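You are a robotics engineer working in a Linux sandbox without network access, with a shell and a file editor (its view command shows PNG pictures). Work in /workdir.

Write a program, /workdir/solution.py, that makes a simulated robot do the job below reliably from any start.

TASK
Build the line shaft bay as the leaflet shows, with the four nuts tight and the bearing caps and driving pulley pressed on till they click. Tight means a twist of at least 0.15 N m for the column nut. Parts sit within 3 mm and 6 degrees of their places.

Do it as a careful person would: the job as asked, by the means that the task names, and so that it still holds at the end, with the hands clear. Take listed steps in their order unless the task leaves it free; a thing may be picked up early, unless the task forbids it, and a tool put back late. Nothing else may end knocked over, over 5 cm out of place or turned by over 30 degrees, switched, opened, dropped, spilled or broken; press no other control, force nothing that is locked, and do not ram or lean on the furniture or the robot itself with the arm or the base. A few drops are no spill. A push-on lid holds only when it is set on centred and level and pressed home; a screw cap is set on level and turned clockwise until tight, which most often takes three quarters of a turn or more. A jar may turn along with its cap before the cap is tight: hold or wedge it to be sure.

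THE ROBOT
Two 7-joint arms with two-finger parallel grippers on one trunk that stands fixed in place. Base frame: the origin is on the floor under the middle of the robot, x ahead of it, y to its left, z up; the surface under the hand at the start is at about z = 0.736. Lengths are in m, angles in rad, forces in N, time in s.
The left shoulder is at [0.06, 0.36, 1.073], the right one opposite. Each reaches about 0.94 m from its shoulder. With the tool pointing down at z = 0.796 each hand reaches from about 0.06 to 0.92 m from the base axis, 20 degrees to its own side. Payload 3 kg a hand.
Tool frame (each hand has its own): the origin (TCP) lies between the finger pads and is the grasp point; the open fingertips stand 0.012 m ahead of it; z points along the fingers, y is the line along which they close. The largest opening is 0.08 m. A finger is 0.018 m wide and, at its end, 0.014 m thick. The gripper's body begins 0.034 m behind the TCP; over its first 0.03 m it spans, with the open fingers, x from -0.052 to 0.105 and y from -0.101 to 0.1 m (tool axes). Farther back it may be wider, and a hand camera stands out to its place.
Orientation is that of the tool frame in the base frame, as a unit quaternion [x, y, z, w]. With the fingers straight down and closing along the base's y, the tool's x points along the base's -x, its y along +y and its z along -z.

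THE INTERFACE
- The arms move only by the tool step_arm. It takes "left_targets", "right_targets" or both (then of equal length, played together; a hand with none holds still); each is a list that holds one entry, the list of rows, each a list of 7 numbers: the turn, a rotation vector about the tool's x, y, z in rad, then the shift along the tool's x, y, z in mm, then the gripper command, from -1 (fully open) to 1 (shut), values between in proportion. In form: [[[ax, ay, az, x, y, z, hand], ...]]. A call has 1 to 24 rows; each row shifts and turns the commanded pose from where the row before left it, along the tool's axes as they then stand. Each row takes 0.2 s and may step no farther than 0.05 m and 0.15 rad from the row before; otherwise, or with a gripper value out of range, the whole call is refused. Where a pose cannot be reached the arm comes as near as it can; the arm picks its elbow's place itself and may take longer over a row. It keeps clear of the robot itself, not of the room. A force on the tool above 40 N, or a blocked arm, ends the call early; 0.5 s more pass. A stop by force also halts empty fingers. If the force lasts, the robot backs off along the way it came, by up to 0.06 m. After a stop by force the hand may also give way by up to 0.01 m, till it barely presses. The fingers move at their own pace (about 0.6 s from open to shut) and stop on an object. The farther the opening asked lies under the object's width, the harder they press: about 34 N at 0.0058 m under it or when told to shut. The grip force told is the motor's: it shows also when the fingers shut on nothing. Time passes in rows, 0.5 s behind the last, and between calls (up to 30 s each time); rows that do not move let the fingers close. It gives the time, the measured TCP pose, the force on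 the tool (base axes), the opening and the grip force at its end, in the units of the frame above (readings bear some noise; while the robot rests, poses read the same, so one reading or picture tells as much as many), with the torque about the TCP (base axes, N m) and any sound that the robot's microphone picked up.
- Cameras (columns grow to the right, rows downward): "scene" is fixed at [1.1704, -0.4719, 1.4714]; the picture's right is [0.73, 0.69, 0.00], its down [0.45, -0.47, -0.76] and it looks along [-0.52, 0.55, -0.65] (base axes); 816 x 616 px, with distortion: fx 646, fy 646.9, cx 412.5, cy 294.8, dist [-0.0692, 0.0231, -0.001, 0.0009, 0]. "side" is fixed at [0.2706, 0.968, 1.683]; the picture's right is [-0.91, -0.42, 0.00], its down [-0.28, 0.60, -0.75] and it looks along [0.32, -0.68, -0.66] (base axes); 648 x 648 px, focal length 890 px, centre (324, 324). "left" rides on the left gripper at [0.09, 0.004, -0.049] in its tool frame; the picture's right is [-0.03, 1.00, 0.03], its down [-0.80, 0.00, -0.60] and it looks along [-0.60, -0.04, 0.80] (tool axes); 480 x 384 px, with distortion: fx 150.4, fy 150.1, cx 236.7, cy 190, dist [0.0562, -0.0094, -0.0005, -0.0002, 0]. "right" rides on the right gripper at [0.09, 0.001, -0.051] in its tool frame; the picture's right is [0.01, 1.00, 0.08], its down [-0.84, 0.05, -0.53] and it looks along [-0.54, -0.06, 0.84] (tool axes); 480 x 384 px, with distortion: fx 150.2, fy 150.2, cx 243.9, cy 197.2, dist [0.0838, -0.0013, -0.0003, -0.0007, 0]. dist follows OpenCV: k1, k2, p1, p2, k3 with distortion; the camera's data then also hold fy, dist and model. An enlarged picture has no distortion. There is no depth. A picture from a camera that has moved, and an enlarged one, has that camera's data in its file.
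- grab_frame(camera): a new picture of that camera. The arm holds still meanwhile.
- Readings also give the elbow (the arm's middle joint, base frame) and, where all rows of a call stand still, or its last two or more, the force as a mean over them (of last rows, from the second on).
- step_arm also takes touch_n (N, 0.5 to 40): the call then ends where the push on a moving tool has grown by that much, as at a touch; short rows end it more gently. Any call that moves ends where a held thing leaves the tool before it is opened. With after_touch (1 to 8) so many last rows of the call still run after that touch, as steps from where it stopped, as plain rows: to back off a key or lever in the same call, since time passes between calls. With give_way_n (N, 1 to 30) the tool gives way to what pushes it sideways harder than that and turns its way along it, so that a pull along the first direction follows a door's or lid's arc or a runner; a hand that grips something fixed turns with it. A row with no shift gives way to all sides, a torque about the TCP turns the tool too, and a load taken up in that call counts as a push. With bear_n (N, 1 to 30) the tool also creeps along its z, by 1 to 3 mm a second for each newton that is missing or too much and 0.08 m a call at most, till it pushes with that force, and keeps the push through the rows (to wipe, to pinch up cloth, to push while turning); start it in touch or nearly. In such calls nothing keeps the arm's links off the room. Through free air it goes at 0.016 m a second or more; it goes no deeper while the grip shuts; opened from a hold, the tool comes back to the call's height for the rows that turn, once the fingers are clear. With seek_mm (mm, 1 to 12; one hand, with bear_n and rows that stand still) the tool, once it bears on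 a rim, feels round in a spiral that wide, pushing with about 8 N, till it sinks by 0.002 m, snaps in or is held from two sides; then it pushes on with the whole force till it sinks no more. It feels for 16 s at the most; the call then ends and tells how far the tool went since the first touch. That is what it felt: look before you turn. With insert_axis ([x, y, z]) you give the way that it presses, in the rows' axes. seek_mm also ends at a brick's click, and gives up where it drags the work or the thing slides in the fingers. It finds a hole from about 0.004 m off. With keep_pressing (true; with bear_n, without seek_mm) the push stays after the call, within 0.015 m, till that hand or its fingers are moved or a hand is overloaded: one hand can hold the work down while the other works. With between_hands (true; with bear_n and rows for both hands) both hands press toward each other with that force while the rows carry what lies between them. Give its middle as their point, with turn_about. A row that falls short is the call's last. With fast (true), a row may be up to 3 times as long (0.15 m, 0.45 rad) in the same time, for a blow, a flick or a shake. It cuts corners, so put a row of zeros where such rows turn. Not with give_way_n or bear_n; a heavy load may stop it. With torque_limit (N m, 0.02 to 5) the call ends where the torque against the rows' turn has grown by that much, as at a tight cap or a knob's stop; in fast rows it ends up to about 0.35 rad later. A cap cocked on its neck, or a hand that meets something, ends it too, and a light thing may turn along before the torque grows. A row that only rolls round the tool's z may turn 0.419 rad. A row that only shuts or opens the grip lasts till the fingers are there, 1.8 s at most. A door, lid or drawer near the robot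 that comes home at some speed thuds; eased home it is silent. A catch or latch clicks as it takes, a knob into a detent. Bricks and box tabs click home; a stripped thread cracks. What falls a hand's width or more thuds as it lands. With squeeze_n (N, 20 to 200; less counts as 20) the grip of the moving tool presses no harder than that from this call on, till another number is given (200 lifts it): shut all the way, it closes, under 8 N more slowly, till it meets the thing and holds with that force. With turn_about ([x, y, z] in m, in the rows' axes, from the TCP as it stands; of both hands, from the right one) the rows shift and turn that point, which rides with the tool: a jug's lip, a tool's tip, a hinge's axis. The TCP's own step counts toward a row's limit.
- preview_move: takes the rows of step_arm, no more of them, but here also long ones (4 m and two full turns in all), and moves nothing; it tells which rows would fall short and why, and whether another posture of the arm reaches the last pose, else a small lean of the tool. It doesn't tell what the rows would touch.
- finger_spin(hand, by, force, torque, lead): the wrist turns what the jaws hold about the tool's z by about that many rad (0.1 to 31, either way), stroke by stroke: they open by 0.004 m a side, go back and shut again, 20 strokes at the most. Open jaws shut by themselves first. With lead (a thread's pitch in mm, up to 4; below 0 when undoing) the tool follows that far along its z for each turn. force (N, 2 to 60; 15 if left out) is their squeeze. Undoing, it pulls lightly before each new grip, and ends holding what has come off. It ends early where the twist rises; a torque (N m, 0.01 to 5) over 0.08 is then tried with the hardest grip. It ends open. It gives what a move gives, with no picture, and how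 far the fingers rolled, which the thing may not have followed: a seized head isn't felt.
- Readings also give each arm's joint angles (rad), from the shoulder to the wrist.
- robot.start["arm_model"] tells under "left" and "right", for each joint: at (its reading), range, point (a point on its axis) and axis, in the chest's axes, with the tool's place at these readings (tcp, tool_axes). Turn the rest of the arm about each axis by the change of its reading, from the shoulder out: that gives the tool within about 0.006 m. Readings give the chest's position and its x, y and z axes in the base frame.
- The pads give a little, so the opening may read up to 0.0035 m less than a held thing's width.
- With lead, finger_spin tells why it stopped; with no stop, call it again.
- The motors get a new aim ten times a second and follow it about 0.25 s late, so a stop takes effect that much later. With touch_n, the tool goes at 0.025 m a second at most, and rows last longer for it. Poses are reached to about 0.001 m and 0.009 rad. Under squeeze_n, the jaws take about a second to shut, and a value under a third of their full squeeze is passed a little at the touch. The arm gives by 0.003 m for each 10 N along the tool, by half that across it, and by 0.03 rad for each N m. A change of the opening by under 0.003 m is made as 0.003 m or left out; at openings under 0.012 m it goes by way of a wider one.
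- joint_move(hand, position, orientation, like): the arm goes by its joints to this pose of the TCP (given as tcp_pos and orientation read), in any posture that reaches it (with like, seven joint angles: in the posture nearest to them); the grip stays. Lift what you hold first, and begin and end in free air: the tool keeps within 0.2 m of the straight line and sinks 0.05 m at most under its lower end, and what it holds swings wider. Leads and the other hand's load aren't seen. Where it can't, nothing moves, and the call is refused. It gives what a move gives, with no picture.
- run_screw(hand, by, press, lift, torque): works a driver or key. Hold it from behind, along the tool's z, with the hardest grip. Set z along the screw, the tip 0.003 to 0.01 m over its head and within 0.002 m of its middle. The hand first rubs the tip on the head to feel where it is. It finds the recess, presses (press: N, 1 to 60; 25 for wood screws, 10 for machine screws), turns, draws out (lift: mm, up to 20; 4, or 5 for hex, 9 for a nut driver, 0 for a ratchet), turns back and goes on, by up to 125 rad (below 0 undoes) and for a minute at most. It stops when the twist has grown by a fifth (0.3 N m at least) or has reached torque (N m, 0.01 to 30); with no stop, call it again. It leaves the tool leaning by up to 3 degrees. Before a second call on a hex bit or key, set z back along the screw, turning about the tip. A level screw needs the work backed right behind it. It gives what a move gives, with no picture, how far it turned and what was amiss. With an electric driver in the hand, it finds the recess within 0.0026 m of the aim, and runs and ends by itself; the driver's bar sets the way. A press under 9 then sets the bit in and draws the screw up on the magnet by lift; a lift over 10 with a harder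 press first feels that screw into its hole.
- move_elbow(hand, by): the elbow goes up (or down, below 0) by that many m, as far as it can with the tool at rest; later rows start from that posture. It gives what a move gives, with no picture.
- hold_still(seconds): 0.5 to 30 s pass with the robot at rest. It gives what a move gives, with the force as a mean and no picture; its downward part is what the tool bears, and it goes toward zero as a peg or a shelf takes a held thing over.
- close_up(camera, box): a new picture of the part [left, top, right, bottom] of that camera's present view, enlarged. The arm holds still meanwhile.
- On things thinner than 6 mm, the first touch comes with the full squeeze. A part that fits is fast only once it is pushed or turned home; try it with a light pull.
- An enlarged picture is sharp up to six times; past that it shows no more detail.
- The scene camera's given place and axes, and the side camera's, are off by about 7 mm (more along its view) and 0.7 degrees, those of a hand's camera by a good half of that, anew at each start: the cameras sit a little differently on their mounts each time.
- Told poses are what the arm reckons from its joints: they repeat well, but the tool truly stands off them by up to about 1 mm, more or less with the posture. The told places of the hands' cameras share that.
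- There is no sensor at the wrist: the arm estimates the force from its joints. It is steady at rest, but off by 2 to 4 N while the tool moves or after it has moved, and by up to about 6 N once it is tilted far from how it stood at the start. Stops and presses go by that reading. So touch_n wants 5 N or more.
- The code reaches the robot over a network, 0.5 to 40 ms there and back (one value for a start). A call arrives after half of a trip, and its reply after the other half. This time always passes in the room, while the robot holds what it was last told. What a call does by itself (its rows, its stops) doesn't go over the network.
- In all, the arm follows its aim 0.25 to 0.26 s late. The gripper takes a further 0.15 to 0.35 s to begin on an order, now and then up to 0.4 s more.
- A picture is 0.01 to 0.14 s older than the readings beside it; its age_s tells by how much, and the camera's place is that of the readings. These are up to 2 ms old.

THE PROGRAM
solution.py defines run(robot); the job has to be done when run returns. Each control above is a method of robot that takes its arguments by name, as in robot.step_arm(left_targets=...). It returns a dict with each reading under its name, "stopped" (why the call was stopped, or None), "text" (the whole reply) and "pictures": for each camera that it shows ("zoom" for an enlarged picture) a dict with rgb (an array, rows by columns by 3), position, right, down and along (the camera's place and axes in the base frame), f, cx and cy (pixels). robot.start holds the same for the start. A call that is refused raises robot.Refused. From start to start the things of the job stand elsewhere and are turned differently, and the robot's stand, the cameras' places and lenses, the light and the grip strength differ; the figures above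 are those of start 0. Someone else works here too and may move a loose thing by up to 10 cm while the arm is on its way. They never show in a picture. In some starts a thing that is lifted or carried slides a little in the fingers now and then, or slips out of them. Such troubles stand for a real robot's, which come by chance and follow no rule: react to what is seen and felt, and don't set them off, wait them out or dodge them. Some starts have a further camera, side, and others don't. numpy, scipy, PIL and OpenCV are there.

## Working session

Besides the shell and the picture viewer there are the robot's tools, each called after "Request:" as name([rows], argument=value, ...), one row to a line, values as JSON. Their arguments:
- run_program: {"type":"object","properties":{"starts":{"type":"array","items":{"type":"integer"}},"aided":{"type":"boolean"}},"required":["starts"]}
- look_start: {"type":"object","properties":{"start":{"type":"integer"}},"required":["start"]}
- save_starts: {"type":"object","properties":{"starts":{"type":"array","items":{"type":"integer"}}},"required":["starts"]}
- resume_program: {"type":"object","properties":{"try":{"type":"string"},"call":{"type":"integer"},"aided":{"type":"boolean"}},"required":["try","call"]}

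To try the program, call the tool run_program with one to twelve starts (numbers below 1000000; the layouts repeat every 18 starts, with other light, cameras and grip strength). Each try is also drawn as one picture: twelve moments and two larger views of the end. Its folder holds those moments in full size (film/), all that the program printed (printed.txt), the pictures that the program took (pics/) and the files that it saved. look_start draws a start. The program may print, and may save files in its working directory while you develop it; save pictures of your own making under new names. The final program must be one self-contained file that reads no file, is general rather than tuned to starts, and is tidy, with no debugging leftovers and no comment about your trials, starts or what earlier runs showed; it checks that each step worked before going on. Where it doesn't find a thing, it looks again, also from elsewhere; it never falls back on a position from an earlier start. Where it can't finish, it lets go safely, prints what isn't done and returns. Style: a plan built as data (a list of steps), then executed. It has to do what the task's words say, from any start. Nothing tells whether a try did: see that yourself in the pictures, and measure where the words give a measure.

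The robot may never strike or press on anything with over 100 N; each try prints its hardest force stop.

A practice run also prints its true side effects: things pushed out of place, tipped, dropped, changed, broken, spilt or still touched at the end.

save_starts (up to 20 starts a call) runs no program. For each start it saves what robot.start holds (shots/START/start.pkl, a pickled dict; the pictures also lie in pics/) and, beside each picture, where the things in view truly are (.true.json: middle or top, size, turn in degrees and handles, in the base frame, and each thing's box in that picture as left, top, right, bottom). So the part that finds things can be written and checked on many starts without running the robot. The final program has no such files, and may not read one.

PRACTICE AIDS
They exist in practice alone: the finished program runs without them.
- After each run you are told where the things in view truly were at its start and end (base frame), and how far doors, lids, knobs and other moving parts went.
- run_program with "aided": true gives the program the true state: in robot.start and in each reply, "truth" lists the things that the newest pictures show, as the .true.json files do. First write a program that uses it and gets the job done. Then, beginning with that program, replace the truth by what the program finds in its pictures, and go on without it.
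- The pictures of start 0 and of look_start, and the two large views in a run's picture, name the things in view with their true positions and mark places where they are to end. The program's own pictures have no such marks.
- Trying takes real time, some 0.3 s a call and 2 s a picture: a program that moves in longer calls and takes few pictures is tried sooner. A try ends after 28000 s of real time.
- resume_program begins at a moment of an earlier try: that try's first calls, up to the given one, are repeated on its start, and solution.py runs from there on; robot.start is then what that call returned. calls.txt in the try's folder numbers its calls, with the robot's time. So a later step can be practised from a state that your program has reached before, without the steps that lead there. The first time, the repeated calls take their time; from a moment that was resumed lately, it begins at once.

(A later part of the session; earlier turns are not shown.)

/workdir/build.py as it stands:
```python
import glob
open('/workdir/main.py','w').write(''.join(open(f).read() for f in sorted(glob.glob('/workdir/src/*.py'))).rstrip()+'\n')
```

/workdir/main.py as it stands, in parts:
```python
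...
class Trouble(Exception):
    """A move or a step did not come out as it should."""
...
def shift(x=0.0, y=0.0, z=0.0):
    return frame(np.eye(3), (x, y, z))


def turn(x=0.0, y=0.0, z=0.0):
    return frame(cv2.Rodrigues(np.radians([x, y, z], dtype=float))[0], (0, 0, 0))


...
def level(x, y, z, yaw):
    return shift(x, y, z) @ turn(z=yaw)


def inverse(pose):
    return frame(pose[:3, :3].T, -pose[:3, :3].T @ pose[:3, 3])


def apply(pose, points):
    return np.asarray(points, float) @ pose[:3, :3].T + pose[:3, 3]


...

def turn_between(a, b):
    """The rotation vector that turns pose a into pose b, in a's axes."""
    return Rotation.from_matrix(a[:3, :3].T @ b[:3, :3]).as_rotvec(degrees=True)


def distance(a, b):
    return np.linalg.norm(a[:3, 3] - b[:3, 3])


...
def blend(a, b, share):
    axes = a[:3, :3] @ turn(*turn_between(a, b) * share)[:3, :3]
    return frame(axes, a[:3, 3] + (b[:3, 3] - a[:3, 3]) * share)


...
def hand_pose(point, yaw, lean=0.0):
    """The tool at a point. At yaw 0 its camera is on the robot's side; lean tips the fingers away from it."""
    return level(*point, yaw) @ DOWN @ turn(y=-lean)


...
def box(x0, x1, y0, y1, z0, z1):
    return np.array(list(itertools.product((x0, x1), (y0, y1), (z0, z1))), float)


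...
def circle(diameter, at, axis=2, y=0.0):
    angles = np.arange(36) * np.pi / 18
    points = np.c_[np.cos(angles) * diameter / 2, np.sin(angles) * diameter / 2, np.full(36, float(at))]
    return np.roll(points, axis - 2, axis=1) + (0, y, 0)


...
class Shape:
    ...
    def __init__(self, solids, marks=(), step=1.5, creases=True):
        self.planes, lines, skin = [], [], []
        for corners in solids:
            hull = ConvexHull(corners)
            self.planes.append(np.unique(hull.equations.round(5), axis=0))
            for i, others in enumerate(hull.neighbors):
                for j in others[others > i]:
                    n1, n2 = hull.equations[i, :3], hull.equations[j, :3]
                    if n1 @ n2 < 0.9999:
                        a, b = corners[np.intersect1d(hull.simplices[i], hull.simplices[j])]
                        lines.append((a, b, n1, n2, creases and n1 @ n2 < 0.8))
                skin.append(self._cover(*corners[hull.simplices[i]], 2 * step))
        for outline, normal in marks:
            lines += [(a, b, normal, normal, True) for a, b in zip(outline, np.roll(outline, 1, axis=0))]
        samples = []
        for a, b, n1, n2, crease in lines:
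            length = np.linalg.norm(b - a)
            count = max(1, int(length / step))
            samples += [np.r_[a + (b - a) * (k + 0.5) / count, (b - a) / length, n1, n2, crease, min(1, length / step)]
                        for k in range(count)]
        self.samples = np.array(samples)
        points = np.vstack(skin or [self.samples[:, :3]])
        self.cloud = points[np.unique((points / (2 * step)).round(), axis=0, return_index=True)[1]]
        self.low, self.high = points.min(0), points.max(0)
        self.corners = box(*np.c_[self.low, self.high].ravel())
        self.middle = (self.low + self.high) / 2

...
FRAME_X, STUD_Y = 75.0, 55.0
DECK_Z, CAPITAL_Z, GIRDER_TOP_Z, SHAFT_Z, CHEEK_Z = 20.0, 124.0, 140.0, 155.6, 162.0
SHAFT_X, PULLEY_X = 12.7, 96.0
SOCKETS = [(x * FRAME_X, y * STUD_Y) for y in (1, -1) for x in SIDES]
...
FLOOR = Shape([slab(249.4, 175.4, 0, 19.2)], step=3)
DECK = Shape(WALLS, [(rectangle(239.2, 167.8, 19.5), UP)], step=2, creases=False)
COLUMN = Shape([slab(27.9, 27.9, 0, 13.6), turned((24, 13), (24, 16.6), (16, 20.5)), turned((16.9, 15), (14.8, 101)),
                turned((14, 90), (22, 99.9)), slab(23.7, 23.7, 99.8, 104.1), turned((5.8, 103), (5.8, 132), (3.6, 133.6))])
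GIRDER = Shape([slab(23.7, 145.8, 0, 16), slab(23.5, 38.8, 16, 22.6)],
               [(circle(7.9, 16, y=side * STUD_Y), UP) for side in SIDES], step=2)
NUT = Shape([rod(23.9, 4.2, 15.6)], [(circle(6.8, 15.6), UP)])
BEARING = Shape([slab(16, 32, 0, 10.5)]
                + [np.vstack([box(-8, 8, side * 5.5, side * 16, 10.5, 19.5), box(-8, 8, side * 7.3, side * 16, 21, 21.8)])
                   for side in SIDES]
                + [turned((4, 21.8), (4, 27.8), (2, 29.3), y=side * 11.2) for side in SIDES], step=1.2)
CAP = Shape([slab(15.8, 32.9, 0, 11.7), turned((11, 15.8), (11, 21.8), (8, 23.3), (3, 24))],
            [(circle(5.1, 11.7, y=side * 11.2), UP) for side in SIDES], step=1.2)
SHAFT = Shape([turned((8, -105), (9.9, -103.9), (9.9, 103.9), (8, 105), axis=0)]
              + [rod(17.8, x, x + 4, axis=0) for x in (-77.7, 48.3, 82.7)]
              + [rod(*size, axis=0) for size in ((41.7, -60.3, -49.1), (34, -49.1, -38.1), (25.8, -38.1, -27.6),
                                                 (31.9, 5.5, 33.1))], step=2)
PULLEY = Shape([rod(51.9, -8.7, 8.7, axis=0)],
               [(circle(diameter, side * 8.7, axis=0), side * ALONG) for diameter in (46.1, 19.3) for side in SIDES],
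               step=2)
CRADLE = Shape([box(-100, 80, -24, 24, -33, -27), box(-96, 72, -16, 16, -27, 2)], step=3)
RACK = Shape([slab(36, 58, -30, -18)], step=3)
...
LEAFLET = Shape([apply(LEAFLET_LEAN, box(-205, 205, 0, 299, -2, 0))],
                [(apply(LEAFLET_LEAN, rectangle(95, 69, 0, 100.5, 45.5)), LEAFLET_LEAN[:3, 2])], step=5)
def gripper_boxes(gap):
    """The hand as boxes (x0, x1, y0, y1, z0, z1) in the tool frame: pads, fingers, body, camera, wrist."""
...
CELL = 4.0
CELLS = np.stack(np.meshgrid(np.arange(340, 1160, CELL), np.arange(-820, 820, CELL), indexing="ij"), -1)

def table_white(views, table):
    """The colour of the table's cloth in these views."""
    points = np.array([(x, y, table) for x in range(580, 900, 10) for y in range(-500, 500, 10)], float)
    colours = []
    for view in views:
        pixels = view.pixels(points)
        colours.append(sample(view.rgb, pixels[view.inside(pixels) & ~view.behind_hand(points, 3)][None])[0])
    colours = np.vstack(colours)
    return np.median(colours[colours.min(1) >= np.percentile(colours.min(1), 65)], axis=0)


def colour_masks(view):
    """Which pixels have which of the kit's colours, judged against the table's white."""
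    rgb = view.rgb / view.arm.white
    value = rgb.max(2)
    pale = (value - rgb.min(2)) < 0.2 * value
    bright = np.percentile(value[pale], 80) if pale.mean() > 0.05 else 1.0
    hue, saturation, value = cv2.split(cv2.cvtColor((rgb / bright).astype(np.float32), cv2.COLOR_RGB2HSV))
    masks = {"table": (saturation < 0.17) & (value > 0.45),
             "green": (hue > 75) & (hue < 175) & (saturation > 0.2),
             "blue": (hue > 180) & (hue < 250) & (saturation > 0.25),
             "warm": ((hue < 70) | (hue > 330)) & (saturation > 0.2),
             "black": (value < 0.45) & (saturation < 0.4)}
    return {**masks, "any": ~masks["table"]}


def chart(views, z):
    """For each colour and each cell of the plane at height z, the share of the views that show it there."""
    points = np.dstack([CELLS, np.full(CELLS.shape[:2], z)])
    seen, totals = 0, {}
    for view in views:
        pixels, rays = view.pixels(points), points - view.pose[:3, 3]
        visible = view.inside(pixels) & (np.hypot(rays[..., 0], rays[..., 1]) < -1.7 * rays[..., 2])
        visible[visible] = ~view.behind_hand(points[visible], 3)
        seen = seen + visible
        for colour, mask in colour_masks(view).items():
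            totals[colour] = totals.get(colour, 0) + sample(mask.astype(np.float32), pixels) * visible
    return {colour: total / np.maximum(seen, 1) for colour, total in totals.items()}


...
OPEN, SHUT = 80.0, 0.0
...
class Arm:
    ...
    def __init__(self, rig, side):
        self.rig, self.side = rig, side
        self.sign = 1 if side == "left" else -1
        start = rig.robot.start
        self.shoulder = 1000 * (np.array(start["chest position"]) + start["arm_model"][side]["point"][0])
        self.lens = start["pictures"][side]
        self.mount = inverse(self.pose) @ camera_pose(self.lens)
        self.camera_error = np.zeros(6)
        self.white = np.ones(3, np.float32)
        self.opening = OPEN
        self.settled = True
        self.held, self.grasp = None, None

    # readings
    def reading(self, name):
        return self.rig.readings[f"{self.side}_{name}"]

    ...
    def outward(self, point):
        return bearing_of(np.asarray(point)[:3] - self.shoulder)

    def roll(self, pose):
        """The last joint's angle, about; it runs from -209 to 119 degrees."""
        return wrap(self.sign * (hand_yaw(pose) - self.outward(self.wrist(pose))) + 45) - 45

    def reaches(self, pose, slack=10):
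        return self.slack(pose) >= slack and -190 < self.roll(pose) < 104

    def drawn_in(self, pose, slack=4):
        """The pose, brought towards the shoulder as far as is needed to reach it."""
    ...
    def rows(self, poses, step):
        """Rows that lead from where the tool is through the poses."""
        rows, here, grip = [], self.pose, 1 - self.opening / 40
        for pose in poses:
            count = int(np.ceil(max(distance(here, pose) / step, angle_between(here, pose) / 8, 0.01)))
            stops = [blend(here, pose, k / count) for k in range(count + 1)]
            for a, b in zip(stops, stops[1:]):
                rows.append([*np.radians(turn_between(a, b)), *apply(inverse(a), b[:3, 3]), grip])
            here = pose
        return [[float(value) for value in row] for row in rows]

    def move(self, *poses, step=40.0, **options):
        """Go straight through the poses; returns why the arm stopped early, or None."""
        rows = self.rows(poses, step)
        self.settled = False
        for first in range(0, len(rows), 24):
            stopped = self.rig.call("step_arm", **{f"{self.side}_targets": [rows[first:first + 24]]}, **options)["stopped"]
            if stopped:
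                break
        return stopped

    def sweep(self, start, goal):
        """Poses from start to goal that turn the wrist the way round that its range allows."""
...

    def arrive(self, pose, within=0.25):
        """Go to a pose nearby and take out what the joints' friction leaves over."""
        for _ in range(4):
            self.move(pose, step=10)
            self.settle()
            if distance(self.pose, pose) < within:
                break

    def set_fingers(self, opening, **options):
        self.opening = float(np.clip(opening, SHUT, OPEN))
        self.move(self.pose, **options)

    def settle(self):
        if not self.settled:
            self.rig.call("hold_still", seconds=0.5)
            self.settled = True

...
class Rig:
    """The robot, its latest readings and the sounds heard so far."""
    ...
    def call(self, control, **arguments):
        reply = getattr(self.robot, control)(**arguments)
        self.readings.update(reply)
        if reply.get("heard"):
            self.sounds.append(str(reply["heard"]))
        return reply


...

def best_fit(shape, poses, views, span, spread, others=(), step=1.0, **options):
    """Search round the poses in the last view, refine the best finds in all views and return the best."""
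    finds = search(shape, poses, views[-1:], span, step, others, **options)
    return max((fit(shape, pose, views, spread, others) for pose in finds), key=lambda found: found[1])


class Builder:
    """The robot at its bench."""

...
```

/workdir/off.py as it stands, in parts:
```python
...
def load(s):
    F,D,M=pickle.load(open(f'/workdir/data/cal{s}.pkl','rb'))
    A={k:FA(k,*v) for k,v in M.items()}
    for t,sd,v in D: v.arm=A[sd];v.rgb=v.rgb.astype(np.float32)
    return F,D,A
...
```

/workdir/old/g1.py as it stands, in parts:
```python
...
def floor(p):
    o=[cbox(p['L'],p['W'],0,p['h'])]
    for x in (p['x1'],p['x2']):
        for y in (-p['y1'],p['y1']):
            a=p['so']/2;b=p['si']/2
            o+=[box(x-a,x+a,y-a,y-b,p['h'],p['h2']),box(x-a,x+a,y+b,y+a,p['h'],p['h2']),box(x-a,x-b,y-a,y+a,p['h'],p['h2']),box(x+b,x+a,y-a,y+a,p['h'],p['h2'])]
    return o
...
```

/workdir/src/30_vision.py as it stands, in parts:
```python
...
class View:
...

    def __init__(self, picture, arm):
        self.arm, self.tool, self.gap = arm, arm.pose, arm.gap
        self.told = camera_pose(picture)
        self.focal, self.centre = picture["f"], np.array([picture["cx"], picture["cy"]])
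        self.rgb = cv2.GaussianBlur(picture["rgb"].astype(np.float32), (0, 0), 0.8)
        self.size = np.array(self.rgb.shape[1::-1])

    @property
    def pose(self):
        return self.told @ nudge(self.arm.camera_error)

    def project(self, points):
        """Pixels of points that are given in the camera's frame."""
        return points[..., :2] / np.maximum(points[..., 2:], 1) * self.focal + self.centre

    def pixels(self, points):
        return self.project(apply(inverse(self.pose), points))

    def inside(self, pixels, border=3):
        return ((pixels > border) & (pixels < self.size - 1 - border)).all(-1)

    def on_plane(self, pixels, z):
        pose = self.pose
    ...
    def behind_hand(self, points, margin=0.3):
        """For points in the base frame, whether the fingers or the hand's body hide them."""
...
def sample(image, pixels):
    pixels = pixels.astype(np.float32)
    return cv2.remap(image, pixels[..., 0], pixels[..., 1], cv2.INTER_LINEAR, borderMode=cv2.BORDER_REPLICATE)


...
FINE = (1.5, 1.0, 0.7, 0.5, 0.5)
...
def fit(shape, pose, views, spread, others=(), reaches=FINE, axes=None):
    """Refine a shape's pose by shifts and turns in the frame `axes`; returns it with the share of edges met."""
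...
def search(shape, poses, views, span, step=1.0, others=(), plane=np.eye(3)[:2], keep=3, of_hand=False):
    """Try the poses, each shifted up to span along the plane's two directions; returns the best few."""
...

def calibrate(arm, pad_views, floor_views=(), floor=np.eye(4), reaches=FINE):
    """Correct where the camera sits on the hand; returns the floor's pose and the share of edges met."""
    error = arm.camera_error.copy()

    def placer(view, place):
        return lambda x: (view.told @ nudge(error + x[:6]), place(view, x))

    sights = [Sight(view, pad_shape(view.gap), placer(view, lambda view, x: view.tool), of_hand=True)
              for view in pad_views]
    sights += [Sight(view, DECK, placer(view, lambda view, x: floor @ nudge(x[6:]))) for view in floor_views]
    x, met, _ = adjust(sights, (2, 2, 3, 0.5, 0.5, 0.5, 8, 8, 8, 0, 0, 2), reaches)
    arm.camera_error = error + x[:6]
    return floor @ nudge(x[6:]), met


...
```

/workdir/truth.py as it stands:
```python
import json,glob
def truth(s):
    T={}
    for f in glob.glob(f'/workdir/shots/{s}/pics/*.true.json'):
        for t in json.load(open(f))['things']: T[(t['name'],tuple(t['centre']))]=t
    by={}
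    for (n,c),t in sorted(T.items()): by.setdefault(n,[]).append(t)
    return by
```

```bash
cd /workdir
python - <<'EOF'
import re
s=open('src/35_chart.py').read()
a=s.index('def chart(')
s=s[:a]+'''def silhouettes(view, things):
    """The pixels that the things cover."""
    mask = np.zeros(view.rgb.shape[:2], np.uint8)
    for thing in things:
        for solid in thing.shape.solids:
            pixels = np.clip(view.pixels(apply(thing.pose, solid)), -5000, 5000)
            cv2.fillConvexPoly(mask, cv2.convexHull(pixels.round().astype(np.int32)), 1)
    return cv2.dilate(mask, np.ones((5, 5), np.uint8)) > 0


def chart(view, mask, heights):
    """The cells of the table over which the view shows the mask at all of these heights."""
    found = np.ones(CELLS.shape[:2], bool)
    for z in heights:
        points = np.dstack([CELLS, np.full(CELLS.shape[:2], z)])
        pixels = view.pixels(points)
        found &= view.inside(pixels) & (sample(mask.astype(np.float32), pixels) > 0.5)
        found[found] = ~view.behind_hand(points[found], 3)
    return found


def patches(cells, shortest, longest):
    """The middles of the connected groups of cells whose length lies in a range, the largest first."""
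    count, labels = cv2.connectedComponents(cells.astype(np.uint8))
    groups = sorted((CELLS[labels == label].astype(np.float32) for label in range(1, count)), key=len, reverse=True)
    outlines = [cv2.minAreaRect(group) for group in groups if len(group) > 4]
    return [np.array(centre) for centre, sides, _ in outlines if shortest <= max(sides) + CELL <= longest]


'''
s=s.replace('''def table_white(views, table):
    """The colour of the table's cloth in these views."""
    points = np.array([(x, y, table) for x in range(580, 900, 10) for y in range(-500, 500, 10)], float)
    colours = []
    for view in views:
        pixels = view.pixels(points)
        colours.append(sample(view.rgb, pixels[view.inside(pixels) & ~view.behind_hand(points, 3)][None])[0])
    colours = np.vstack(colours)
''','''def table_white(view, table):
    """The colour of the table's cloth in this view."""
    points = np.array([(x, y, table) for x in range(580, 900, 10) for y in range(-500, 500, 10)], float)
    pixels = view.pixels(points)
    colours = sample(view.rgb, pixels[view.inside(pixels) & ~view.behind_hand(points, 3)][None])[0]
''')
s=s.replace('''    masks = {"table": (saturation < 0.17) & (value > 0.45),
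             "green": (hue > 75) & (hue < 175) & (saturation > 0.2),
             "blue": (hue > 180) & (hue < 250) & (saturation > 0.25),
             "warm": ((hue < 70) | (hue > 330)) & (saturation > 0.2),
             "black": (value < 0.45) & (saturation < 0.4)}
    return {**masks, "any": ~masks["table"]}
''','''    return {"green": (hue > 75) & (hue < 175) & (saturation > 0.2),
            "blue": (hue > 180) & (hue < 250) & (saturation > 0.25),
            "warm": ((hue < 70) | (hue > 330)) & (saturation > 0.2),
            "black": (value < 0.45) & (saturation < 0.4),
            "any": (saturation > 0.17) | (value < 0.45)}
''')
open('src/35_chart.py','w').write(s)
s=open('src/10_geometry.py').read()
s=s.replace("self.planes, lines, skin = [], [], []","self.solids, self.planes, lines, skin = solids, [], [], []")
open('src/10_geometry.py','w').write(s)
s=open('src/30_vision.py').read()
s=s.replace('''def calibrate(arm, pad_views,''','''def best_fit(shape, poses, views, span, spread, others=(), step=1.0, **options):
    """Search round the poses in the last view, refine the best finds in all views and return the best."""
    finds = search(shape, poses, views[-1:], span, step, others, **options)
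    reaches = (2 * step, 1.5 * step) + FINE
    return max((fit(shape, pose, views, spread, others, reaches) for pose in finds), key=lambda found: found[1])


def calibrate(arm, pad_views,''')
open('src/30_vision.py','w').write(s)

s=open('src/40_arm.py').read()
s=s.replace('''    @property
    def force(self):
        return np.array(self.reading("contact_force"))
''','''    @property
    def force(self):
        return np.array(self.reading("contact_force"))

    @property
    def twist(self):
        return self.reading("moment")[2]
''')
s=s.replace('''        return self.slack(pose) >= slack and -190 < self.roll(pose) < 104
''','''        return self.slack(pose) >= slack and -200 < self.roll(pose) < 108 and self.sign * pose[1, 3] > -260
''')
s=s.replace('''    def move(self, *poses, step=40.0, **options):
        """Go straight through the poses; returns why the arm stopped early, or None."""
        rows = self.rows(poses, step)
        self.settled = False
        for first in range(0, len(rows), 24):
            stopped = self.rig.call("step_arm", **{f"{self.side}_targets": [rows[first:first + 24]]}, **options)["stopped"]
            if stopped:
                break
        return stopped
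''','''    def move(self, *poses, step=40.0, opening=None, **options):
        """Set the fingers, if asked, and go straight through the poses; returns why the arm stopped early, or None."""
        if opening is not None:
            self.opening, poses = float(np.clip(opening, SHUT, OPEN)), (None, *poses)
        rows = self.rows(poses, step)
        self.settled = False
        for first in range(0, len(rows), 24):
            stopped = self.rig.call("step_arm", **{f"{self.side}_targets": [rows[first:first + 24]]}, **options)["stopped"]
            if self.held and not self.grips_part:
                raise Trouble(f"the {self.held.kind.name} slipped out of the fingers")
            if stopped:
                break
        return stopped
''')
s=s.replace('''        """Rows that lead from where the tool is through the poses."""
        rows, here, grip = [], self.pose, 1 - self.opening / 40
        for pose in poses:
''','''        """Rows that lead from where the tool is through the poses; None gives a row that stands still."""
        rows, here, grip = [], self.pose, 1 - self.opening / 40
        for pose in poses:
            if pose is None:
                rows.append([0, 0, 0, 0, 0, 0, grip])
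                continue
''')
s=s.replace('''    def set_fingers(self, opening, **options):
        self.opening = float(np.clip(opening, SHUT, OPEN))
        self.move(self.pose, **options)

''','')
s=s.replace('''        for _ in range(4):
            self.move(pose, step=10)
            self.settle()
            if distance(self.pose, pose) < within:
                break
''','''        for share in (1, 0.8, 0.6, 0.5):
            self.move(blend(self.pose, pose, share), step=10)
            self.settle()
            if distance(self.pose, pose) < within:
                break
''').replace("def arrive(self, pose, within=0.25)","def arrive(self, pose, within=0.3)")
s=s.replace('''        self.held, self.grasp = None, None
''','''        self.held, self.grasp, self.width = None, None, 0.0
''')
s=s.replace('''    # reach
''','''    @property
    def grips_part(self):
        return abs(self.gap - self.width + 1) < 3

    # reach
''')
open('src/40_arm.py','w').write(s)
EOF
cat > src/50_bench.py <<'EOF'
# ---------------------------------------------------------------- the parts and the bench they lie on

@dataclass
class Grip:
    """The tool's pose in a part's frame, the width that it grips there, and how much it is to be avoided."""
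    pose: np.ndarray
    width: float
    cost: float


def grip_pose(tips, yaw, lean, x=0.0):
    """The tool with the lowest edge of its fingertips at a height."""
    return hand_pose((x, 0, tips + 12 * np.cos(np.radians(lean)) + 9 * np.sin(np.radians(abs(lean)))), yaw, lean)


def grips(width, tips, yaws, leans, x=0.0, cost=0.0):
    return [Grip(grip_pose(tips, yaw, lean, x), width, cost + abs(lean) * (1 if lean > 0 else 1.5))
            for yaw in yaws for lean in leans]


@dataclass(eq=False)
class Kind:
    name: str
    count: int
    shape: Shape
    period: float                   # the turn about the vertical after which it looks the same; 0 if it is round
    colour: str
    heights: tuple                  # heights over the table at which that colour shows
    lengths: tuple                  # how long its patch of colour can be
    grips: list
    depth: float                    # how far it goes into its seat
    on: tuple                       # the shapes that it sits on
    joints: tuple = ((0, 0, 5),)    # where it meets them
    rest: float = 0.0               # the height of its origin over the table
    holder: Shape = None            # what it lies in at first
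    rolls: tuple = (0,)             # turns about its x that leave it the same

    @property
    def symmetries(self):
        return [turn(z=yaw) @ turn(x=roll) for yaw in np.arange(0, 360, self.period or 15) for roll in self.rolls]

    def yaws(self, within, step):
        """Turns about the vertical between which its corners move by step."""
        if not self.period:
            return [0]
        count = int(min(within, self.period / 2) / np.degrees(step / np.hypot(*self.shape.high[:2])) + 0.7)
        return np.linspace(-1, 1, 2 * count + 1) * min(within, self.period / 2) if count else [0]


AROUND, SQUARE, LENGTHWISE, CROSSWISE = range(0, 360, 15), (0, 90, 180, 270), (0, 180), (90, 270)
LEANS = (0, 10, -10, 20, -20, 30, -30)
KINDS = {kind.name: kind for kind in (
    Kind("column", 4, COLUMN, 90, "green", (10, 50, 90), (8, 70),
         grips(24, 91.5, SQUARE, LEANS + (-40,)) + grips(6, 106, AROUND, LEANS + (40, -40, 50, -50, -60), cost=30),
         depth=10.5, on=(DECK,)),
    Kind("pulley", 1, PULLEY, 180, "blue", (38,), (16, 90), grips(52, -7, LENGTHWISE, LEANS),
         depth=18, on=(SHAFT, CAP), joints=((-12, 0, 0),), rest=30, holder=RACK, rolls=LEANS),
    Kind("nut", 4, NUT, 0, "warm", (9,), (12, 70), grips(24, 2.5, AROUND, LEANS + (-40,)),
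         depth=7, on=(COLUMN, GIRDER), joints=((0, 0, 0),)),
    Kind("bearing", 2, BEARING, 180, "warm", (11,), (16, 70),
         grips(32, 8.5, LENGTHWISE, LEANS) + grips(16, 8.5, CROSSWISE, LEANS, cost=15), depth=7, on=(GIRDER,)),
    Kind("cap", 2, CAP, 180, "warm", (9,), (16, 70),
         grips(33, 2, LENGTHWISE, LEANS) + grips(16, 3.5, CROSSWISE, LEANS, cost=25), depth=6.5, on=(BEARING, SHAFT)),
    Kind("girder", 2, GIRDER, 180, "black", (10,), (110, 200), grips(24, 2.5, CROSSWISE, LEANS),
         depth=30, on=(COLUMN,), joints=((0, -STUD_Y, 10), (0, STUD_Y, 10))),
    Kind("shaft", 1, SHAFT, 360, "any", (16,), (150, 280), grips(10, -10, LENGTHWISE, LEANS[:3], x=-11),
         depth=20, on=(BEARING,), joints=((-FRAME_X - SHAFT_X, 0, 0), (FRAME_X - SHAFT_X, 0, 0)),
         rest=32.5, holder=CRADLE, rolls=LEANS))}


@dataclass(eq=False)
class Thing:
    shape: Shape
    pose: np.ndarray
    kind: Kind = None
    seat: np.ndarray = None     # its place in the floor's frame, once it sits there

    @property
    def cloud(self):
        return apply(self.pose, self.shape.cloud)

    def surround(self, margin):
        """The corners of a box round it."""
        return apply(self.pose, box(*np.c_[self.shape.low - margin, self.shape.high + margin].ravel()))


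def gap_to(boxes, pose, cloud):
    """For each box in the frame of pose, how far the nearest point of the cloud is from it."""
    local = apply(inverse(pose), cloud)
    local = local[((local > boxes[:, 0::2].min(0) - 30) & (local < boxes[:, 1::2].max(0) + 30)).all(1)][:, None]
    outside = np.maximum(np.maximum(boxes[:, 0::2] - local, local - boxes[:, 1::2]), 0)
    return np.sqrt((outside ** 2).sum(2).min(0, initial=900))


def room_round(shape, pose, cloud):
    return gap_to(np.c_[shape.low, shape.high].reshape(1, 6), pose, cloud)[0]


@dataclass
class Transfer:
    """One way to bring a part from where it is to a goal."""
    cost: float
    part: Thing
    arm: Arm
    grip: Grip
    goal: np.ndarray
    opening: float = OPEN


class Bench:
    """What is known of the table and of the things on it, and what the hands can do among them."""

    def __init__(self, arms):
        self.arms, self.table = arms, 740.0
        self.parts, self.fixtures = [], []
        self.floor = np.eye(4)

    def things(self, *without):
        """All that stands on the table."""
        held = [arm.held for arm in self.arms]
        things = [Thing(FLOOR, self.floor), Thing(DECK, self.floor, seat=np.eye(4))] + self.fixtures + self.parts
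        return [thing for thing in things if thing not in without and thing not in held]

    def cloud(self, *without):
        return np.vstack([thing.cloud for thing in self.things(*without)])

    def missing(self):
        return [kind for kind in KINDS.values() if sum(part.kind is kind for part in self.parts) < kind.count]

    def loose(self, kind):
        return [part for part in self.parts if part.kind is kind and part.seat is None]

    def seated(self, kind, seat):
        """The part that sits at this seat, or None."""
        return next((part for part in self.parts
                     if part.kind is kind and part.seat is not None and distance(part.seat, seat) < 20), None)

    def place_floor(self, floor):
        self.floor = floor
        for part in self.parts:
            if part.seat is not None:
                part.pose = floor @ part.seat

    def hand_clear(self, pose, opening, cloud, fingers=1.0, body=7.0):
        """Whether the hand at this pose keeps its distance from the cloud and the table."""
        boxes = gripper_boxes(opening)
        lowest = pose[2, 3] + np.minimum(boxes[:, 0::2] * pose[2, :3], boxes[:, 1::2] * pose[2, :3]).sum(1)
        room = np.minimum(gap_to(boxes, pose, cloud), lowest - self.table)
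        return room[:4].min() >= fingers and room[4:].min() >= body

    def way_in(self, pose, opening, cloud):
        """Whether the open hand can come straight down to this pose."""
        return all(self.hand_clear(shift(z=up) @ pose, opening, cloud) for up in (0, 15, 35, 60, 100, 150))

    @staticmethod
    def strain(arm, pose):
        return max(0, 30 - arm.slack(pose)) + 0.04 * abs(arm.roll(pose) + 20)

    def transfer(self, part, start, goals, arms):
        """The best way to take the part from start to one of the goals, or None."""
        ways = []
        for arm, grip in itertools.product(arms, part.kind.grips):
            if arm.reaches(start @ grip.pose, 6):
                cost = grip.cost + self.strain(arm, start @ grip.pose)
                ways += [Transfer(cost + self.strain(arm, goal @ grip.pose) + tilt_of(goal), part, arm, grip, goal)
                         for goal in goals if arm.reaches(goal @ grip.pose, 6)]
        cloud, openings = self.cloud(part), {}
        for way in sorted(ways, key=lambda way: way.cost):
            grip = way.grip
            if id(grip) not in openings:
                openings[id(grip)] = next((grip.width + play for play in (22, 14, 7)
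                                           if self.way_in(start @ grip.pose, grip.width + play, cloud)), None)
            if openings[id(grip)] and self.way_in(way.goal @ grip.pose, grip.width + 7, cloud):
                way.opening = openings[id(grip)]
                return way
        return None

    def best_pose(self, poses, opening, arms, touched):
        """The arm and the pose, of pairs of a cost and a pose, that is best for touching a thing."""
        cloud = self.cloud(touched)
        choices = [(cost + self.strain(arm, pose), arm, pose) for arm in arms for cost, pose in poses if arm.reaches(pose, 6)]
        for _, arm, pose in sorted(choices, key=lambda choice: choice[0]):
            if self.way_in(pose, opening, cloud):
                return arm, pose
        raise Trouble(f"no hand can get at the {touched.kind.name}")

    def stroke(self, nut, opening):
        """The arm and the poses, in the nut's frame, of the longest clockwise stroke that a hand can make round it."""
        cloud, strokes = self.cloud(nut), []
        base = level(*nut.pose[:2, 3], self.floor[2, 3] + GIRDER_TOP_Z, 0)
        for arm, lean in itertools.product(self.arms, (0, 10, -20, -30, -40)):
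            rolls = np.arange(-200, 110, 7.5)[::-arm.sign]
            poses = [grip_pose(2.5, arm.outward(base[:3, 3]) + arm.sign * roll, lean) for roll in rolls]
            for free, run in itertools.groupby(poses, lambda pose: arm.reaches(base @ pose, 9)
                                               and self.hand_clear(base @ pose, opening, cloud)):
                run = list(run)
                extra = max(0, len(run) - 23)
                run = run[extra // 2:][:23]
                if free and len(run) > 3:
                    slack = min(arm.slack(base @ pose) for pose in run)
                    strokes.append((len(run) - abs(lean) / 8 + min(slack, 100) / 100, arm, run))
        if not strokes:
            raise Trouble("no hand can get round the nut")
        return max(strokes, key=lambda stroke: stroke[0])[1:]

    def route(self, arm, goal):
        """The legs of the lowest way up, across and down that passes everything with room to spare."""
        cloud, start = self.cloud(), arm.pose
        lowest = max(start[2, 3], goal[2, 3], 0 if arm.held else self.table + 170)
        for height in lowest + np.arange(0, 300, 15):
            across = arm.sweep(*(shift(z=height - pose[2, 3]) @ pose for pose in (start, goal)))
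            if all(self.hand_clear(pose, arm.gap, cloud, 12, 15)
                   and (not arm.held or room_round(arm.held.shape, pose @ arm.grasp, cloud) >= 12) for pose in across):
                return [across[:1], across[1:], [arm.drawn_in(goal)]]
        raise Trouble("no free way for the hand")


EOF
python - <<'EOF'
s=open('/workdir/src/10_geometry.py').read()
s=s.replace('''def turn_between(a, b):''','''def tilt_of(pose):
    return np.degrees(np.arccos(np.clip(pose[2, 2], -1, 1)))


def turn_between(a, b):''')
open('/workdir/src/10_geometry.py','w').write(s)
EOF
cp src/60_skills.py old/60_skills_v1.py
cat > src/60_skills.py <<'EOF'
class Builder:
    def __init__(self, robot):
        self.rig = Rig(robot)
        self.arms = self.rig.arms
        self.bench = Bench(self.arms)
EOF
python build.py
cat > t12.py <<'EOF'
import pickle,time,sys
from main import *
from truth import truth
np.set_printoptions(precision=0,suppress=True,linewidth=200)
class R: pass
seats=[('column',shift(x,y,20)) for x,y in SOCKETS]+[('girder',shift(x,0,124)) for x in (-75,75)]+[('nut',shift(x,y,147)) for x,y in SOCKETS]+[('bearing',shift(x,0,140)) for x in (-75,75)]+[('shaft',shift(12.7,0,155.6))]+[('cap',shift(x,0,163.3)) for x in (-75,75)]
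for s in range(18):
    r=R();r.start=pickle.load(open(f'shots/{s}/start.pkl','rb'))
    B=Builder(r);b=B.bench;t0=time.time()
    T=truth(s);f=T['bay floor'][0];z=f['foot_top_z'][0]*1000
    F=level(f['centre'][0]*1000,f['centre'][1]*1000,z,f['yaw'])
    if F[0,1]<0: F=F@turn(z=180)
    b.floor,b.table=F,z
    for n,k in (('bay column','column'),('bay girder','girder'),('column nut','nut'),('shaft bearing','bearing'),('line shaft','shaft'),('bearing cap','cap')):
        for t in T[n]:
            K=KINDS[k];b.parts.append(Thing(K.shape,level(t['centre'][0]*1000,t['centre'][1]*1000,z+K.rest,t['yaw']+90*(k=='shaft')),K))
    b.fixtures.append(Thing(LEAFLET,F@shift(-50,180,0)))
    out=[]
    for k,seat in seats:
        K=KINDS[k];ways=[w for p in b.loose(K) if (w:=b.transfer(p,p.pose,[F@seat@S for S in K.symmetries],b.arms))]
        if not ways: out.append(k[:3]+':NONE');p=b.loose(K)[0];p.seat=seat;p.pose=F@seat;continue
        w=min(ways,key=lambda w:w.cost);out.append(f"{k[:3]}:{w.arm.side[0]}{w.cost:.0f}"+('*' if w.grip.width==6 else ''))
        w.part.seat=inverse(F)@w.goal;w.part.pose=w.goal
    print(s,' '.join(out),round(time.time()-t0))
EOF
python t12.py
```

```text
0 col:l13 col:l22 col:r39 col:NONE gir:l2 gir:l9 nut:l10 nut:r17 nut:l0 nut:r2 bea:l4 bea:l11 sha:r23 cap:l4 cap:l11 3
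1 col:r50 col:r23 col:l22 col:l64 gir:NONE gir:NONE nut:r51 nut:r10 nut:r4 nut:r2 bea:r28 bea:r2 sha:r7 cap:r49 cap:NONE 2
2 col:l2 col:l35 col:r89* col:r103* gir:l2 gir:l15 nut:l0 nut:l29 nut:l2 nut:r11 bea:l4 bea:l22 sha:NONE cap:l3 cap:l22 3
3 col:r33 col:r3 col:l30 col:l35 gir:l37 gir:NONE nut:r23 nut:r1 nut:r0 nut:r1 bea:r20 bea:NONE sha:r5 cap:r17 cap:NONE 2
4 col:l14 col:r32 col:l23 col:r101* gir:l4 gir:NONE nut:l10 nut:r33 nut:l2 nut:r11 bea:l4 bea:l80 sha:r18 cap:l2 cap:NONE 3
5 col:r12 col:r2 col:r3 col:r56 gir:NONE gir:NONE nut:r10 nut:r0 nut:r2 nut:r11 bea:r3 bea:NONE sha:r5 cap:r3 cap:r4 3
6 col:l14 col:r12 col:l24 col:r66* gir:l3 gir:l58 nut:l10 nut:r10 nut:r0 nut:r0 bea:l4 bea:l60 sha:r4 cap:l4 cap:r8 3
7 col:r2 col:r22 col:r24 col:NONE gir:NONE gir:NONE nut:r0 nut:r0 nut:r0 nut:r11 bea:r2 bea:r13 sha:r4 cap:r3 cap:r13 3
8 col:l3 col:l23 col:r61* col:r79* gir:l3 gir:l12 nut:l0 nut:l20 nut:l0 nut:r12 bea:l4 bea:l13 sha:r44 cap:l4 cap:l15 3
9 col:l13 col:r6 col:l24 col:r32 gir:l3 gir:NONE nut:l10 nut:r5 nut:l11 nut:r12 bea:l4 bea:l79 sha:r5 cap:l4 cap:r40 4
10 col:r12 col:r54 col:l9 col:l56* gir:l3 gir:NONE nut:r10 nut:r0 nut:r0 nut:r2 bea:l14 bea:l83 sha:r4 cap:r3 cap:l95 3
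11 col:r12 col:r12 col:l26 col:l32 gir:l3 gir:NONE nut:r10 nut:r10 nut:r0 nut:r1 bea:l4 bea:r18 sha:r5 cap:l2 cap:NONE 3
12 col:l16 col:l30 col:r88* col:r100* gir:l1 gir:l13 nut:l16 nut:l25 nut:l0 nut:NONE bea:l5 bea:l22 sha:NONE cap:l5 cap:l38 3
13 col:r12 col:r22 col:l2 col:l94* gir:l13 gir:NONE nut:r10 nut:r0 nut:r0 nut:r1 bea:r10 bea:NONE sha:r6 cap:r3 cap:r19 3
14 col:r22 col:r22 col:l75* col:l88* gir:l23 gir:NONE nut:r15 nut:r0 nut:l0 nut:r2 bea:r3 bea:r3 sha:r3 cap:l36 cap:r102 2
15 col:r12 col:r7 col:l12 col:l72* gir:l13 gir:l45 nut:r10 nut:r0 nut:l0 nut:r2 bea:l24 bea:NONE sha:r3 cap:l25 cap:r40 3
16 col:r13 col:r23 col:l22 col:l25 gir:l2 gir:l54 nut:r10 nut:r1 nut:l1 nut:r2 bea:r2 bea:r19 sha:r3 cap:l3 cap:r66 3
17 col:r3 col:r22 col:l16 col:r107* gir:l14 gir:NONE nut:r0 nut:r1 nut:l0 nut:r11 bea:r4 bea:NONE sha:r5 cap:r2 cap:r5 4
```

```bash
cd /workdir && python - <<'EOF'
s=open('src/50_bench.py').read()
s=s.replace('''        self.floor = np.eye(4)

    def things''','''        self.floor = np.eye(4)
        self.area = np.zeros((1, 3))    # the lines that bound the part of the table on which things were found

    def things''')
s=s.replace('''    def best_pose(self''','''    def spots(self, part):
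        """Free places for a part, the nearest to both shoulders first."""
        cloud, kind = self.cloud(part), part.kind
        points = CELLS[::8, ::8].reshape(-1, 2)
        points = points[(points @ self.area[:, :2].T + self.area[:, 2]).max(1) < 0]
        farther = np.max([np.linalg.norm(points - arm.shoulder[:2], axis=1) for arm in self.arms], axis=0)
        for point, yaw in itertools.product(points[farther.argsort()], np.arange(0, kind.period or 1, 45)):
            spot = level(*point, self.table, yaw)
            inside = (apply(spot, kind.shape.corners)[:, :2] @ self.area[:, :2].T + self.area[:, 2]).max() < 0
            if inside and room_round(kind.shape, spot, cloud) > 20:
                yield spot

    def choose(self, kind, seat, arms):
        """The best next transfer towards filling a seat, and whether it ends there and not at a spot on the way."""
        goals = [self.floor @ seat @ symmetry for symmetry in kind.symmetries]
        ways = [self.transfer(part, part.pose, goals, arms) for part in self.loose(kind)]
        choices = [(way.cost, way, True) for way in ways if way]
        for part in self.loose(kind) if not kind.holder else ():
            for spot in itertools.islice(self.spots(part), 40):
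                if any(cost < 50 for cost, _, _ in choices):
                    break
                second = self.transfer(part, spot, goals, arms)
                first = second and self.transfer(part, part.pose, [spot @ same for same in kind.symmetries], self.arms)
                if first:
                    choices.append((20 + max(first.cost, second.cost) + min(first.cost, second.cost) / 4, first, False))
        if not choices:
            raise Trouble(f"no hand can bring a {kind.name} to its place")
        return min(choices, key=lambda choice: choice[0])[1:]

    def best_pose(self''')
open('src/50_bench.py','w').write(s)
s=open('t12.py').read()
a=s.index("    out=[]")
s=s[:a]+'''    b.area=ConvexHull(b.cloud()[:,:2]).equations
    out=[]
    for k,seat in seats:
        K=KINDS[k]
        for _ in range(3):
            try: w,d=b.choose(K,seat,b.arms)
            except Trouble: out.append(k[:3]+':NONE');p=b.loose(K)[0];p.seat=seat;p.pose=F@seat;break
            out.append(f"{k[:1] if d else '>'}:{w.arm.side[0]}{w.cost:.0f}"+('*' if w.grip.width==6 else ''))
            w.part.pose=w.goal
            if d: w.part.seat=inverse(F)@w.goal;break
    print(s,' '.join(out),round(time.time()-t0))
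    if s in(2,12):
        sh=level(*np.array(T['line shaft'][0]['centre'][:2])*1000,z+32.5,T['line shaft'][0]['yaw']+90);A=b.arms[1]
        for g in KINDS['shaft'].grips: print('  ',sh[:2,3],round(A.slack(sh@g.pose)),round(A.roll(sh@g.pose)),[(round(A.slack(p:=F@seats[12][1]@turn(x=r)@g.pose)),round(A.roll(p))) for r in(-30,-40)])
'''
open('t12.py','w').write(s)
EOF
python build.py; python t12.py
```

```text
0 c:l13 c:l22 c:r39 col:NONE g:l2 g:l9 n:l10 n:r17 n:l0 n:r2 b:l4 b:l11 s:r23 c:l4 c:l11 7
1 c:r50 c:r23 c:l22 c:l64 >:l2 g:r33 >:l3 g:r4 n:r51 n:r10 n:r4 n:r2 b:r28 b:r2 s:r7 c:r49 >:l12 c:r4 79
2 c:l2 c:l35 c:r89* c:r103* g:l2 g:l15 n:l0 n:l29 n:l2 n:r11 b:l4 b:l22 sha:NONE c:l3 c:l22 14
   [ 826. -127.] -2 103 [(-189, 105), (-225, 104)]
   [ 826. -127.] -10 105 [(-200, 108), (-237, 107)]
   [ 826. -127.] 5 100 [(-177, 103), (-213, 102)]
   [ 826. -127.] -2 -77 [(-189, -75), (-225, -76)]
   [ 826. -127.] 5 -80 [(-177, -77), (-213, -78)]
   [ 826. -127.] -10 -75 [(-200, -72), (-237, -73)]
3 c:r33 c:r3 c:l30 c:l35 g:l37 gir:NONE n:r23 n:r1 n:r0 n:r1 b:r20 >:l3 b:r4 s:r5 c:r17 >:l7 c:r4 3
4 c:l14 c:r32 c:l23 c:r101* g:l4 >:l6 g:r12 n:l10 n:r33 n:l2 n:r11 b:l4 >:l3 b:r27 s:r18 c:l2 >:l5 c:r34 10
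5 c:r12 c:r2 c:r3 >:l29 c:r3 >:l5 g:r23 >:l4 g:r23 n:r10 n:r0 n:r2 n:r11 b:r3 >:l15 b:r4 s:r5 c:r3 c:r4 4
6 c:l14 c:r12 c:l24 c:r66* g:l3 >:l3 g:r12 n:l10 n:r10 n:r0 n:r0 b:l4 >:l17 b:r5 s:r4 c:l4 c:r8 8
7 c:r2 c:r22 c:r24 >:l99* c:r4 gir:NONE gir:NONE n:r0 n:r0 n:r0 n:r11 b:r2 b:r13 s:r4 c:r3 c:r13 7
8 c:l3 c:l23 c:r61* c:r79* g:l3 g:l12 n:l0 n:l20 n:l0 n:r12 b:l4 b:l13 s:r44 c:l4 c:l15 16
9 c:l13 c:r6 c:l24 c:r32 g:l3 gir:NONE n:l10 n:r5 n:l11 n:r12 b:l4 >:l15 b:r15 s:r5 c:l4 c:r40 5
10 c:r12 >:l9 c:r3 c:r55 c:l56* g:l3 gir:NONE n:r10 n:r0 n:r0 n:r2 b:l14 >:l23 b:r4 s:r4 c:r3 >:l4 c:r4 18
11 c:r12 c:r12 c:l26 c:l32 g:l3 gir:NONE n:r10 n:r10 n:r0 n:r1 b:l4 b:r18 s:r5 c:l2 >:l6 c:r5 5
12 c:l16 c:l30 >:r33 c:l1 c:r100* g:l1 g:l13 n:l16 n:l25 n:l0 >:r1 n:l0 b:l5 b:l22 sha:NONE c:l5 c:l38 16
   [ 811. -175.] 27 98 [(-180, 123), (-210, 122)]
   [ 811. -175.] 22 100 [(-204, 125), (-235, 124)]
   [ 811. -175.] 31 95 [(-156, 122), (-185, 120)]
   [ 811. -175.] 27 -82 [(-180, -57), (-210, -58)]
   [ 811. -175.] 31 -85 [(-156, -58), (-185, -60)]
   [ 811. -175.] 22 -80 [(-204, -55), (-235, -56)]
13 c:r12 c:r22 c:l2 c:l94* g:l13 >:l3 g:r12 n:r10 n:r0 n:r0 n:r1 b:r10 >:l37 b:r3 s:r6 c:r3 c:r19 8
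14 c:r22 c:r22 c:l75* c:l88* g:l23 >:l3 g:r13 n:r15 n:r0 n:l0 n:r2 b:r3 b:r3 s:r3 c:l36 >:l7 c:r4 14
15 c:r12 c:r7 c:l12 c:l72* g:l13 g:l45 n:r10 n:r0 n:l0 n:r2 b:l24 bea:NONE s:r3 c:l25 c:r40 11
16 c:r13 c:r23 c:l22 c:l25 g:l2 g:l54 n:r10 n:r1 n:l1 n:r2 b:r2 b:r19 s:r3 c:l3 >:l4 c:r4 5
17 c:r3 c:r22 c:l16 c:r107* g:l14 >:l4 g:r14 n:r0 n:r1 n:l0 n:r11 b:r4 >:l6 b:r5 s:r5 c:r2 c:r5 8
```

```bash
cd /workdir && cat > t13.py <<'EOF'
import pickle,time,sys
from main import *
from truth import truth
class R: pass
ims=[]
for s in (3,7,9,10,15,2):
    r=R();r.start=pickle.load(open(f'shots/{s}/start.pkl','rb'))
    B=Builder(r);b=B.bench;t0=time.time()
    T=truth(s);f=T['bay floor'][0];z=f['foot_top_z'][0]*1000
    F=level(f['centre'][0]*1000,f['centre'][1]*1000,z,f['yaw'])
    if F[0,1]<0: F=F@turn(z=180)
    b.floor,b.table=F,z
    for n,k in (('bay column','column'),('bay girder','girder'),('column nut','nut'),('shaft bearing','bearing'),('line shaft','shaft'),('bearing cap','cap')):
        for t in T[n]:
            K=KINDS[k];b.parts.append(Thing(K.shape,level(t['centre'][0]*1000,t['centre'][1]*1000,z+K.rest,t['yaw']+90*(k=='shaft')),K))
    b.fixtures.append(Thing(LEAFLET,F@shift(-50,180,0)))
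    b.area=ConvexHull(b.cloud()[:,:2]).equations
    im=np.full((400,620,3),255,np.uint8)
    P=lambda p:(int(330-p[1]/2),int(400-(p[0]-400)/2))
    for p in b.cloud(): cv2.circle(im,P(p),1,(0,0,0))
    for p in list(b.spots(b.loose(KINDS['girder'])[0])): cv2.circle(im,P(p[:3,3]),3,(0,0,255),-1)
    for a in b.arms: cv2.circle(im,P(a.shoulder),400,(255,0,0))
    cv2.putText(im,str(s),(5,20),0,.7,(0,0,0));ims.append(im)
    if s==2:
        A=b.arms[1]
        for lean in (0,10,20,30,-10,-20,-30):
          print(lean,[(round(A.slack(p:=F@shift(12.7,0,155.6)@turn(x=r)@grip_pose(-10,180,lean,-11))),round(A.roll(p))) for r in(30,40,50)])
cv2.imwrite('v/a.png',np.vstack([np.hstack(ims[i:i+2]) for i in (0,2,4)]))
EOF
python t13.py
```

```text
0 [(11, -71), (29, -71), (39, -71)]
10 [(18, -73), (35, -72), (43, -72)]
20 [(22, -75), (37, -74), (45, -73)]
30 [(22, -76), (37, -75), (44, -74)]
-10 [(1, -69), (20, -69), (34, -69)]
-20 [(-13, -67), (7, -67), (22, -67)]
-30 [(-31, -65), (-11, -65), (4, -65)]
```

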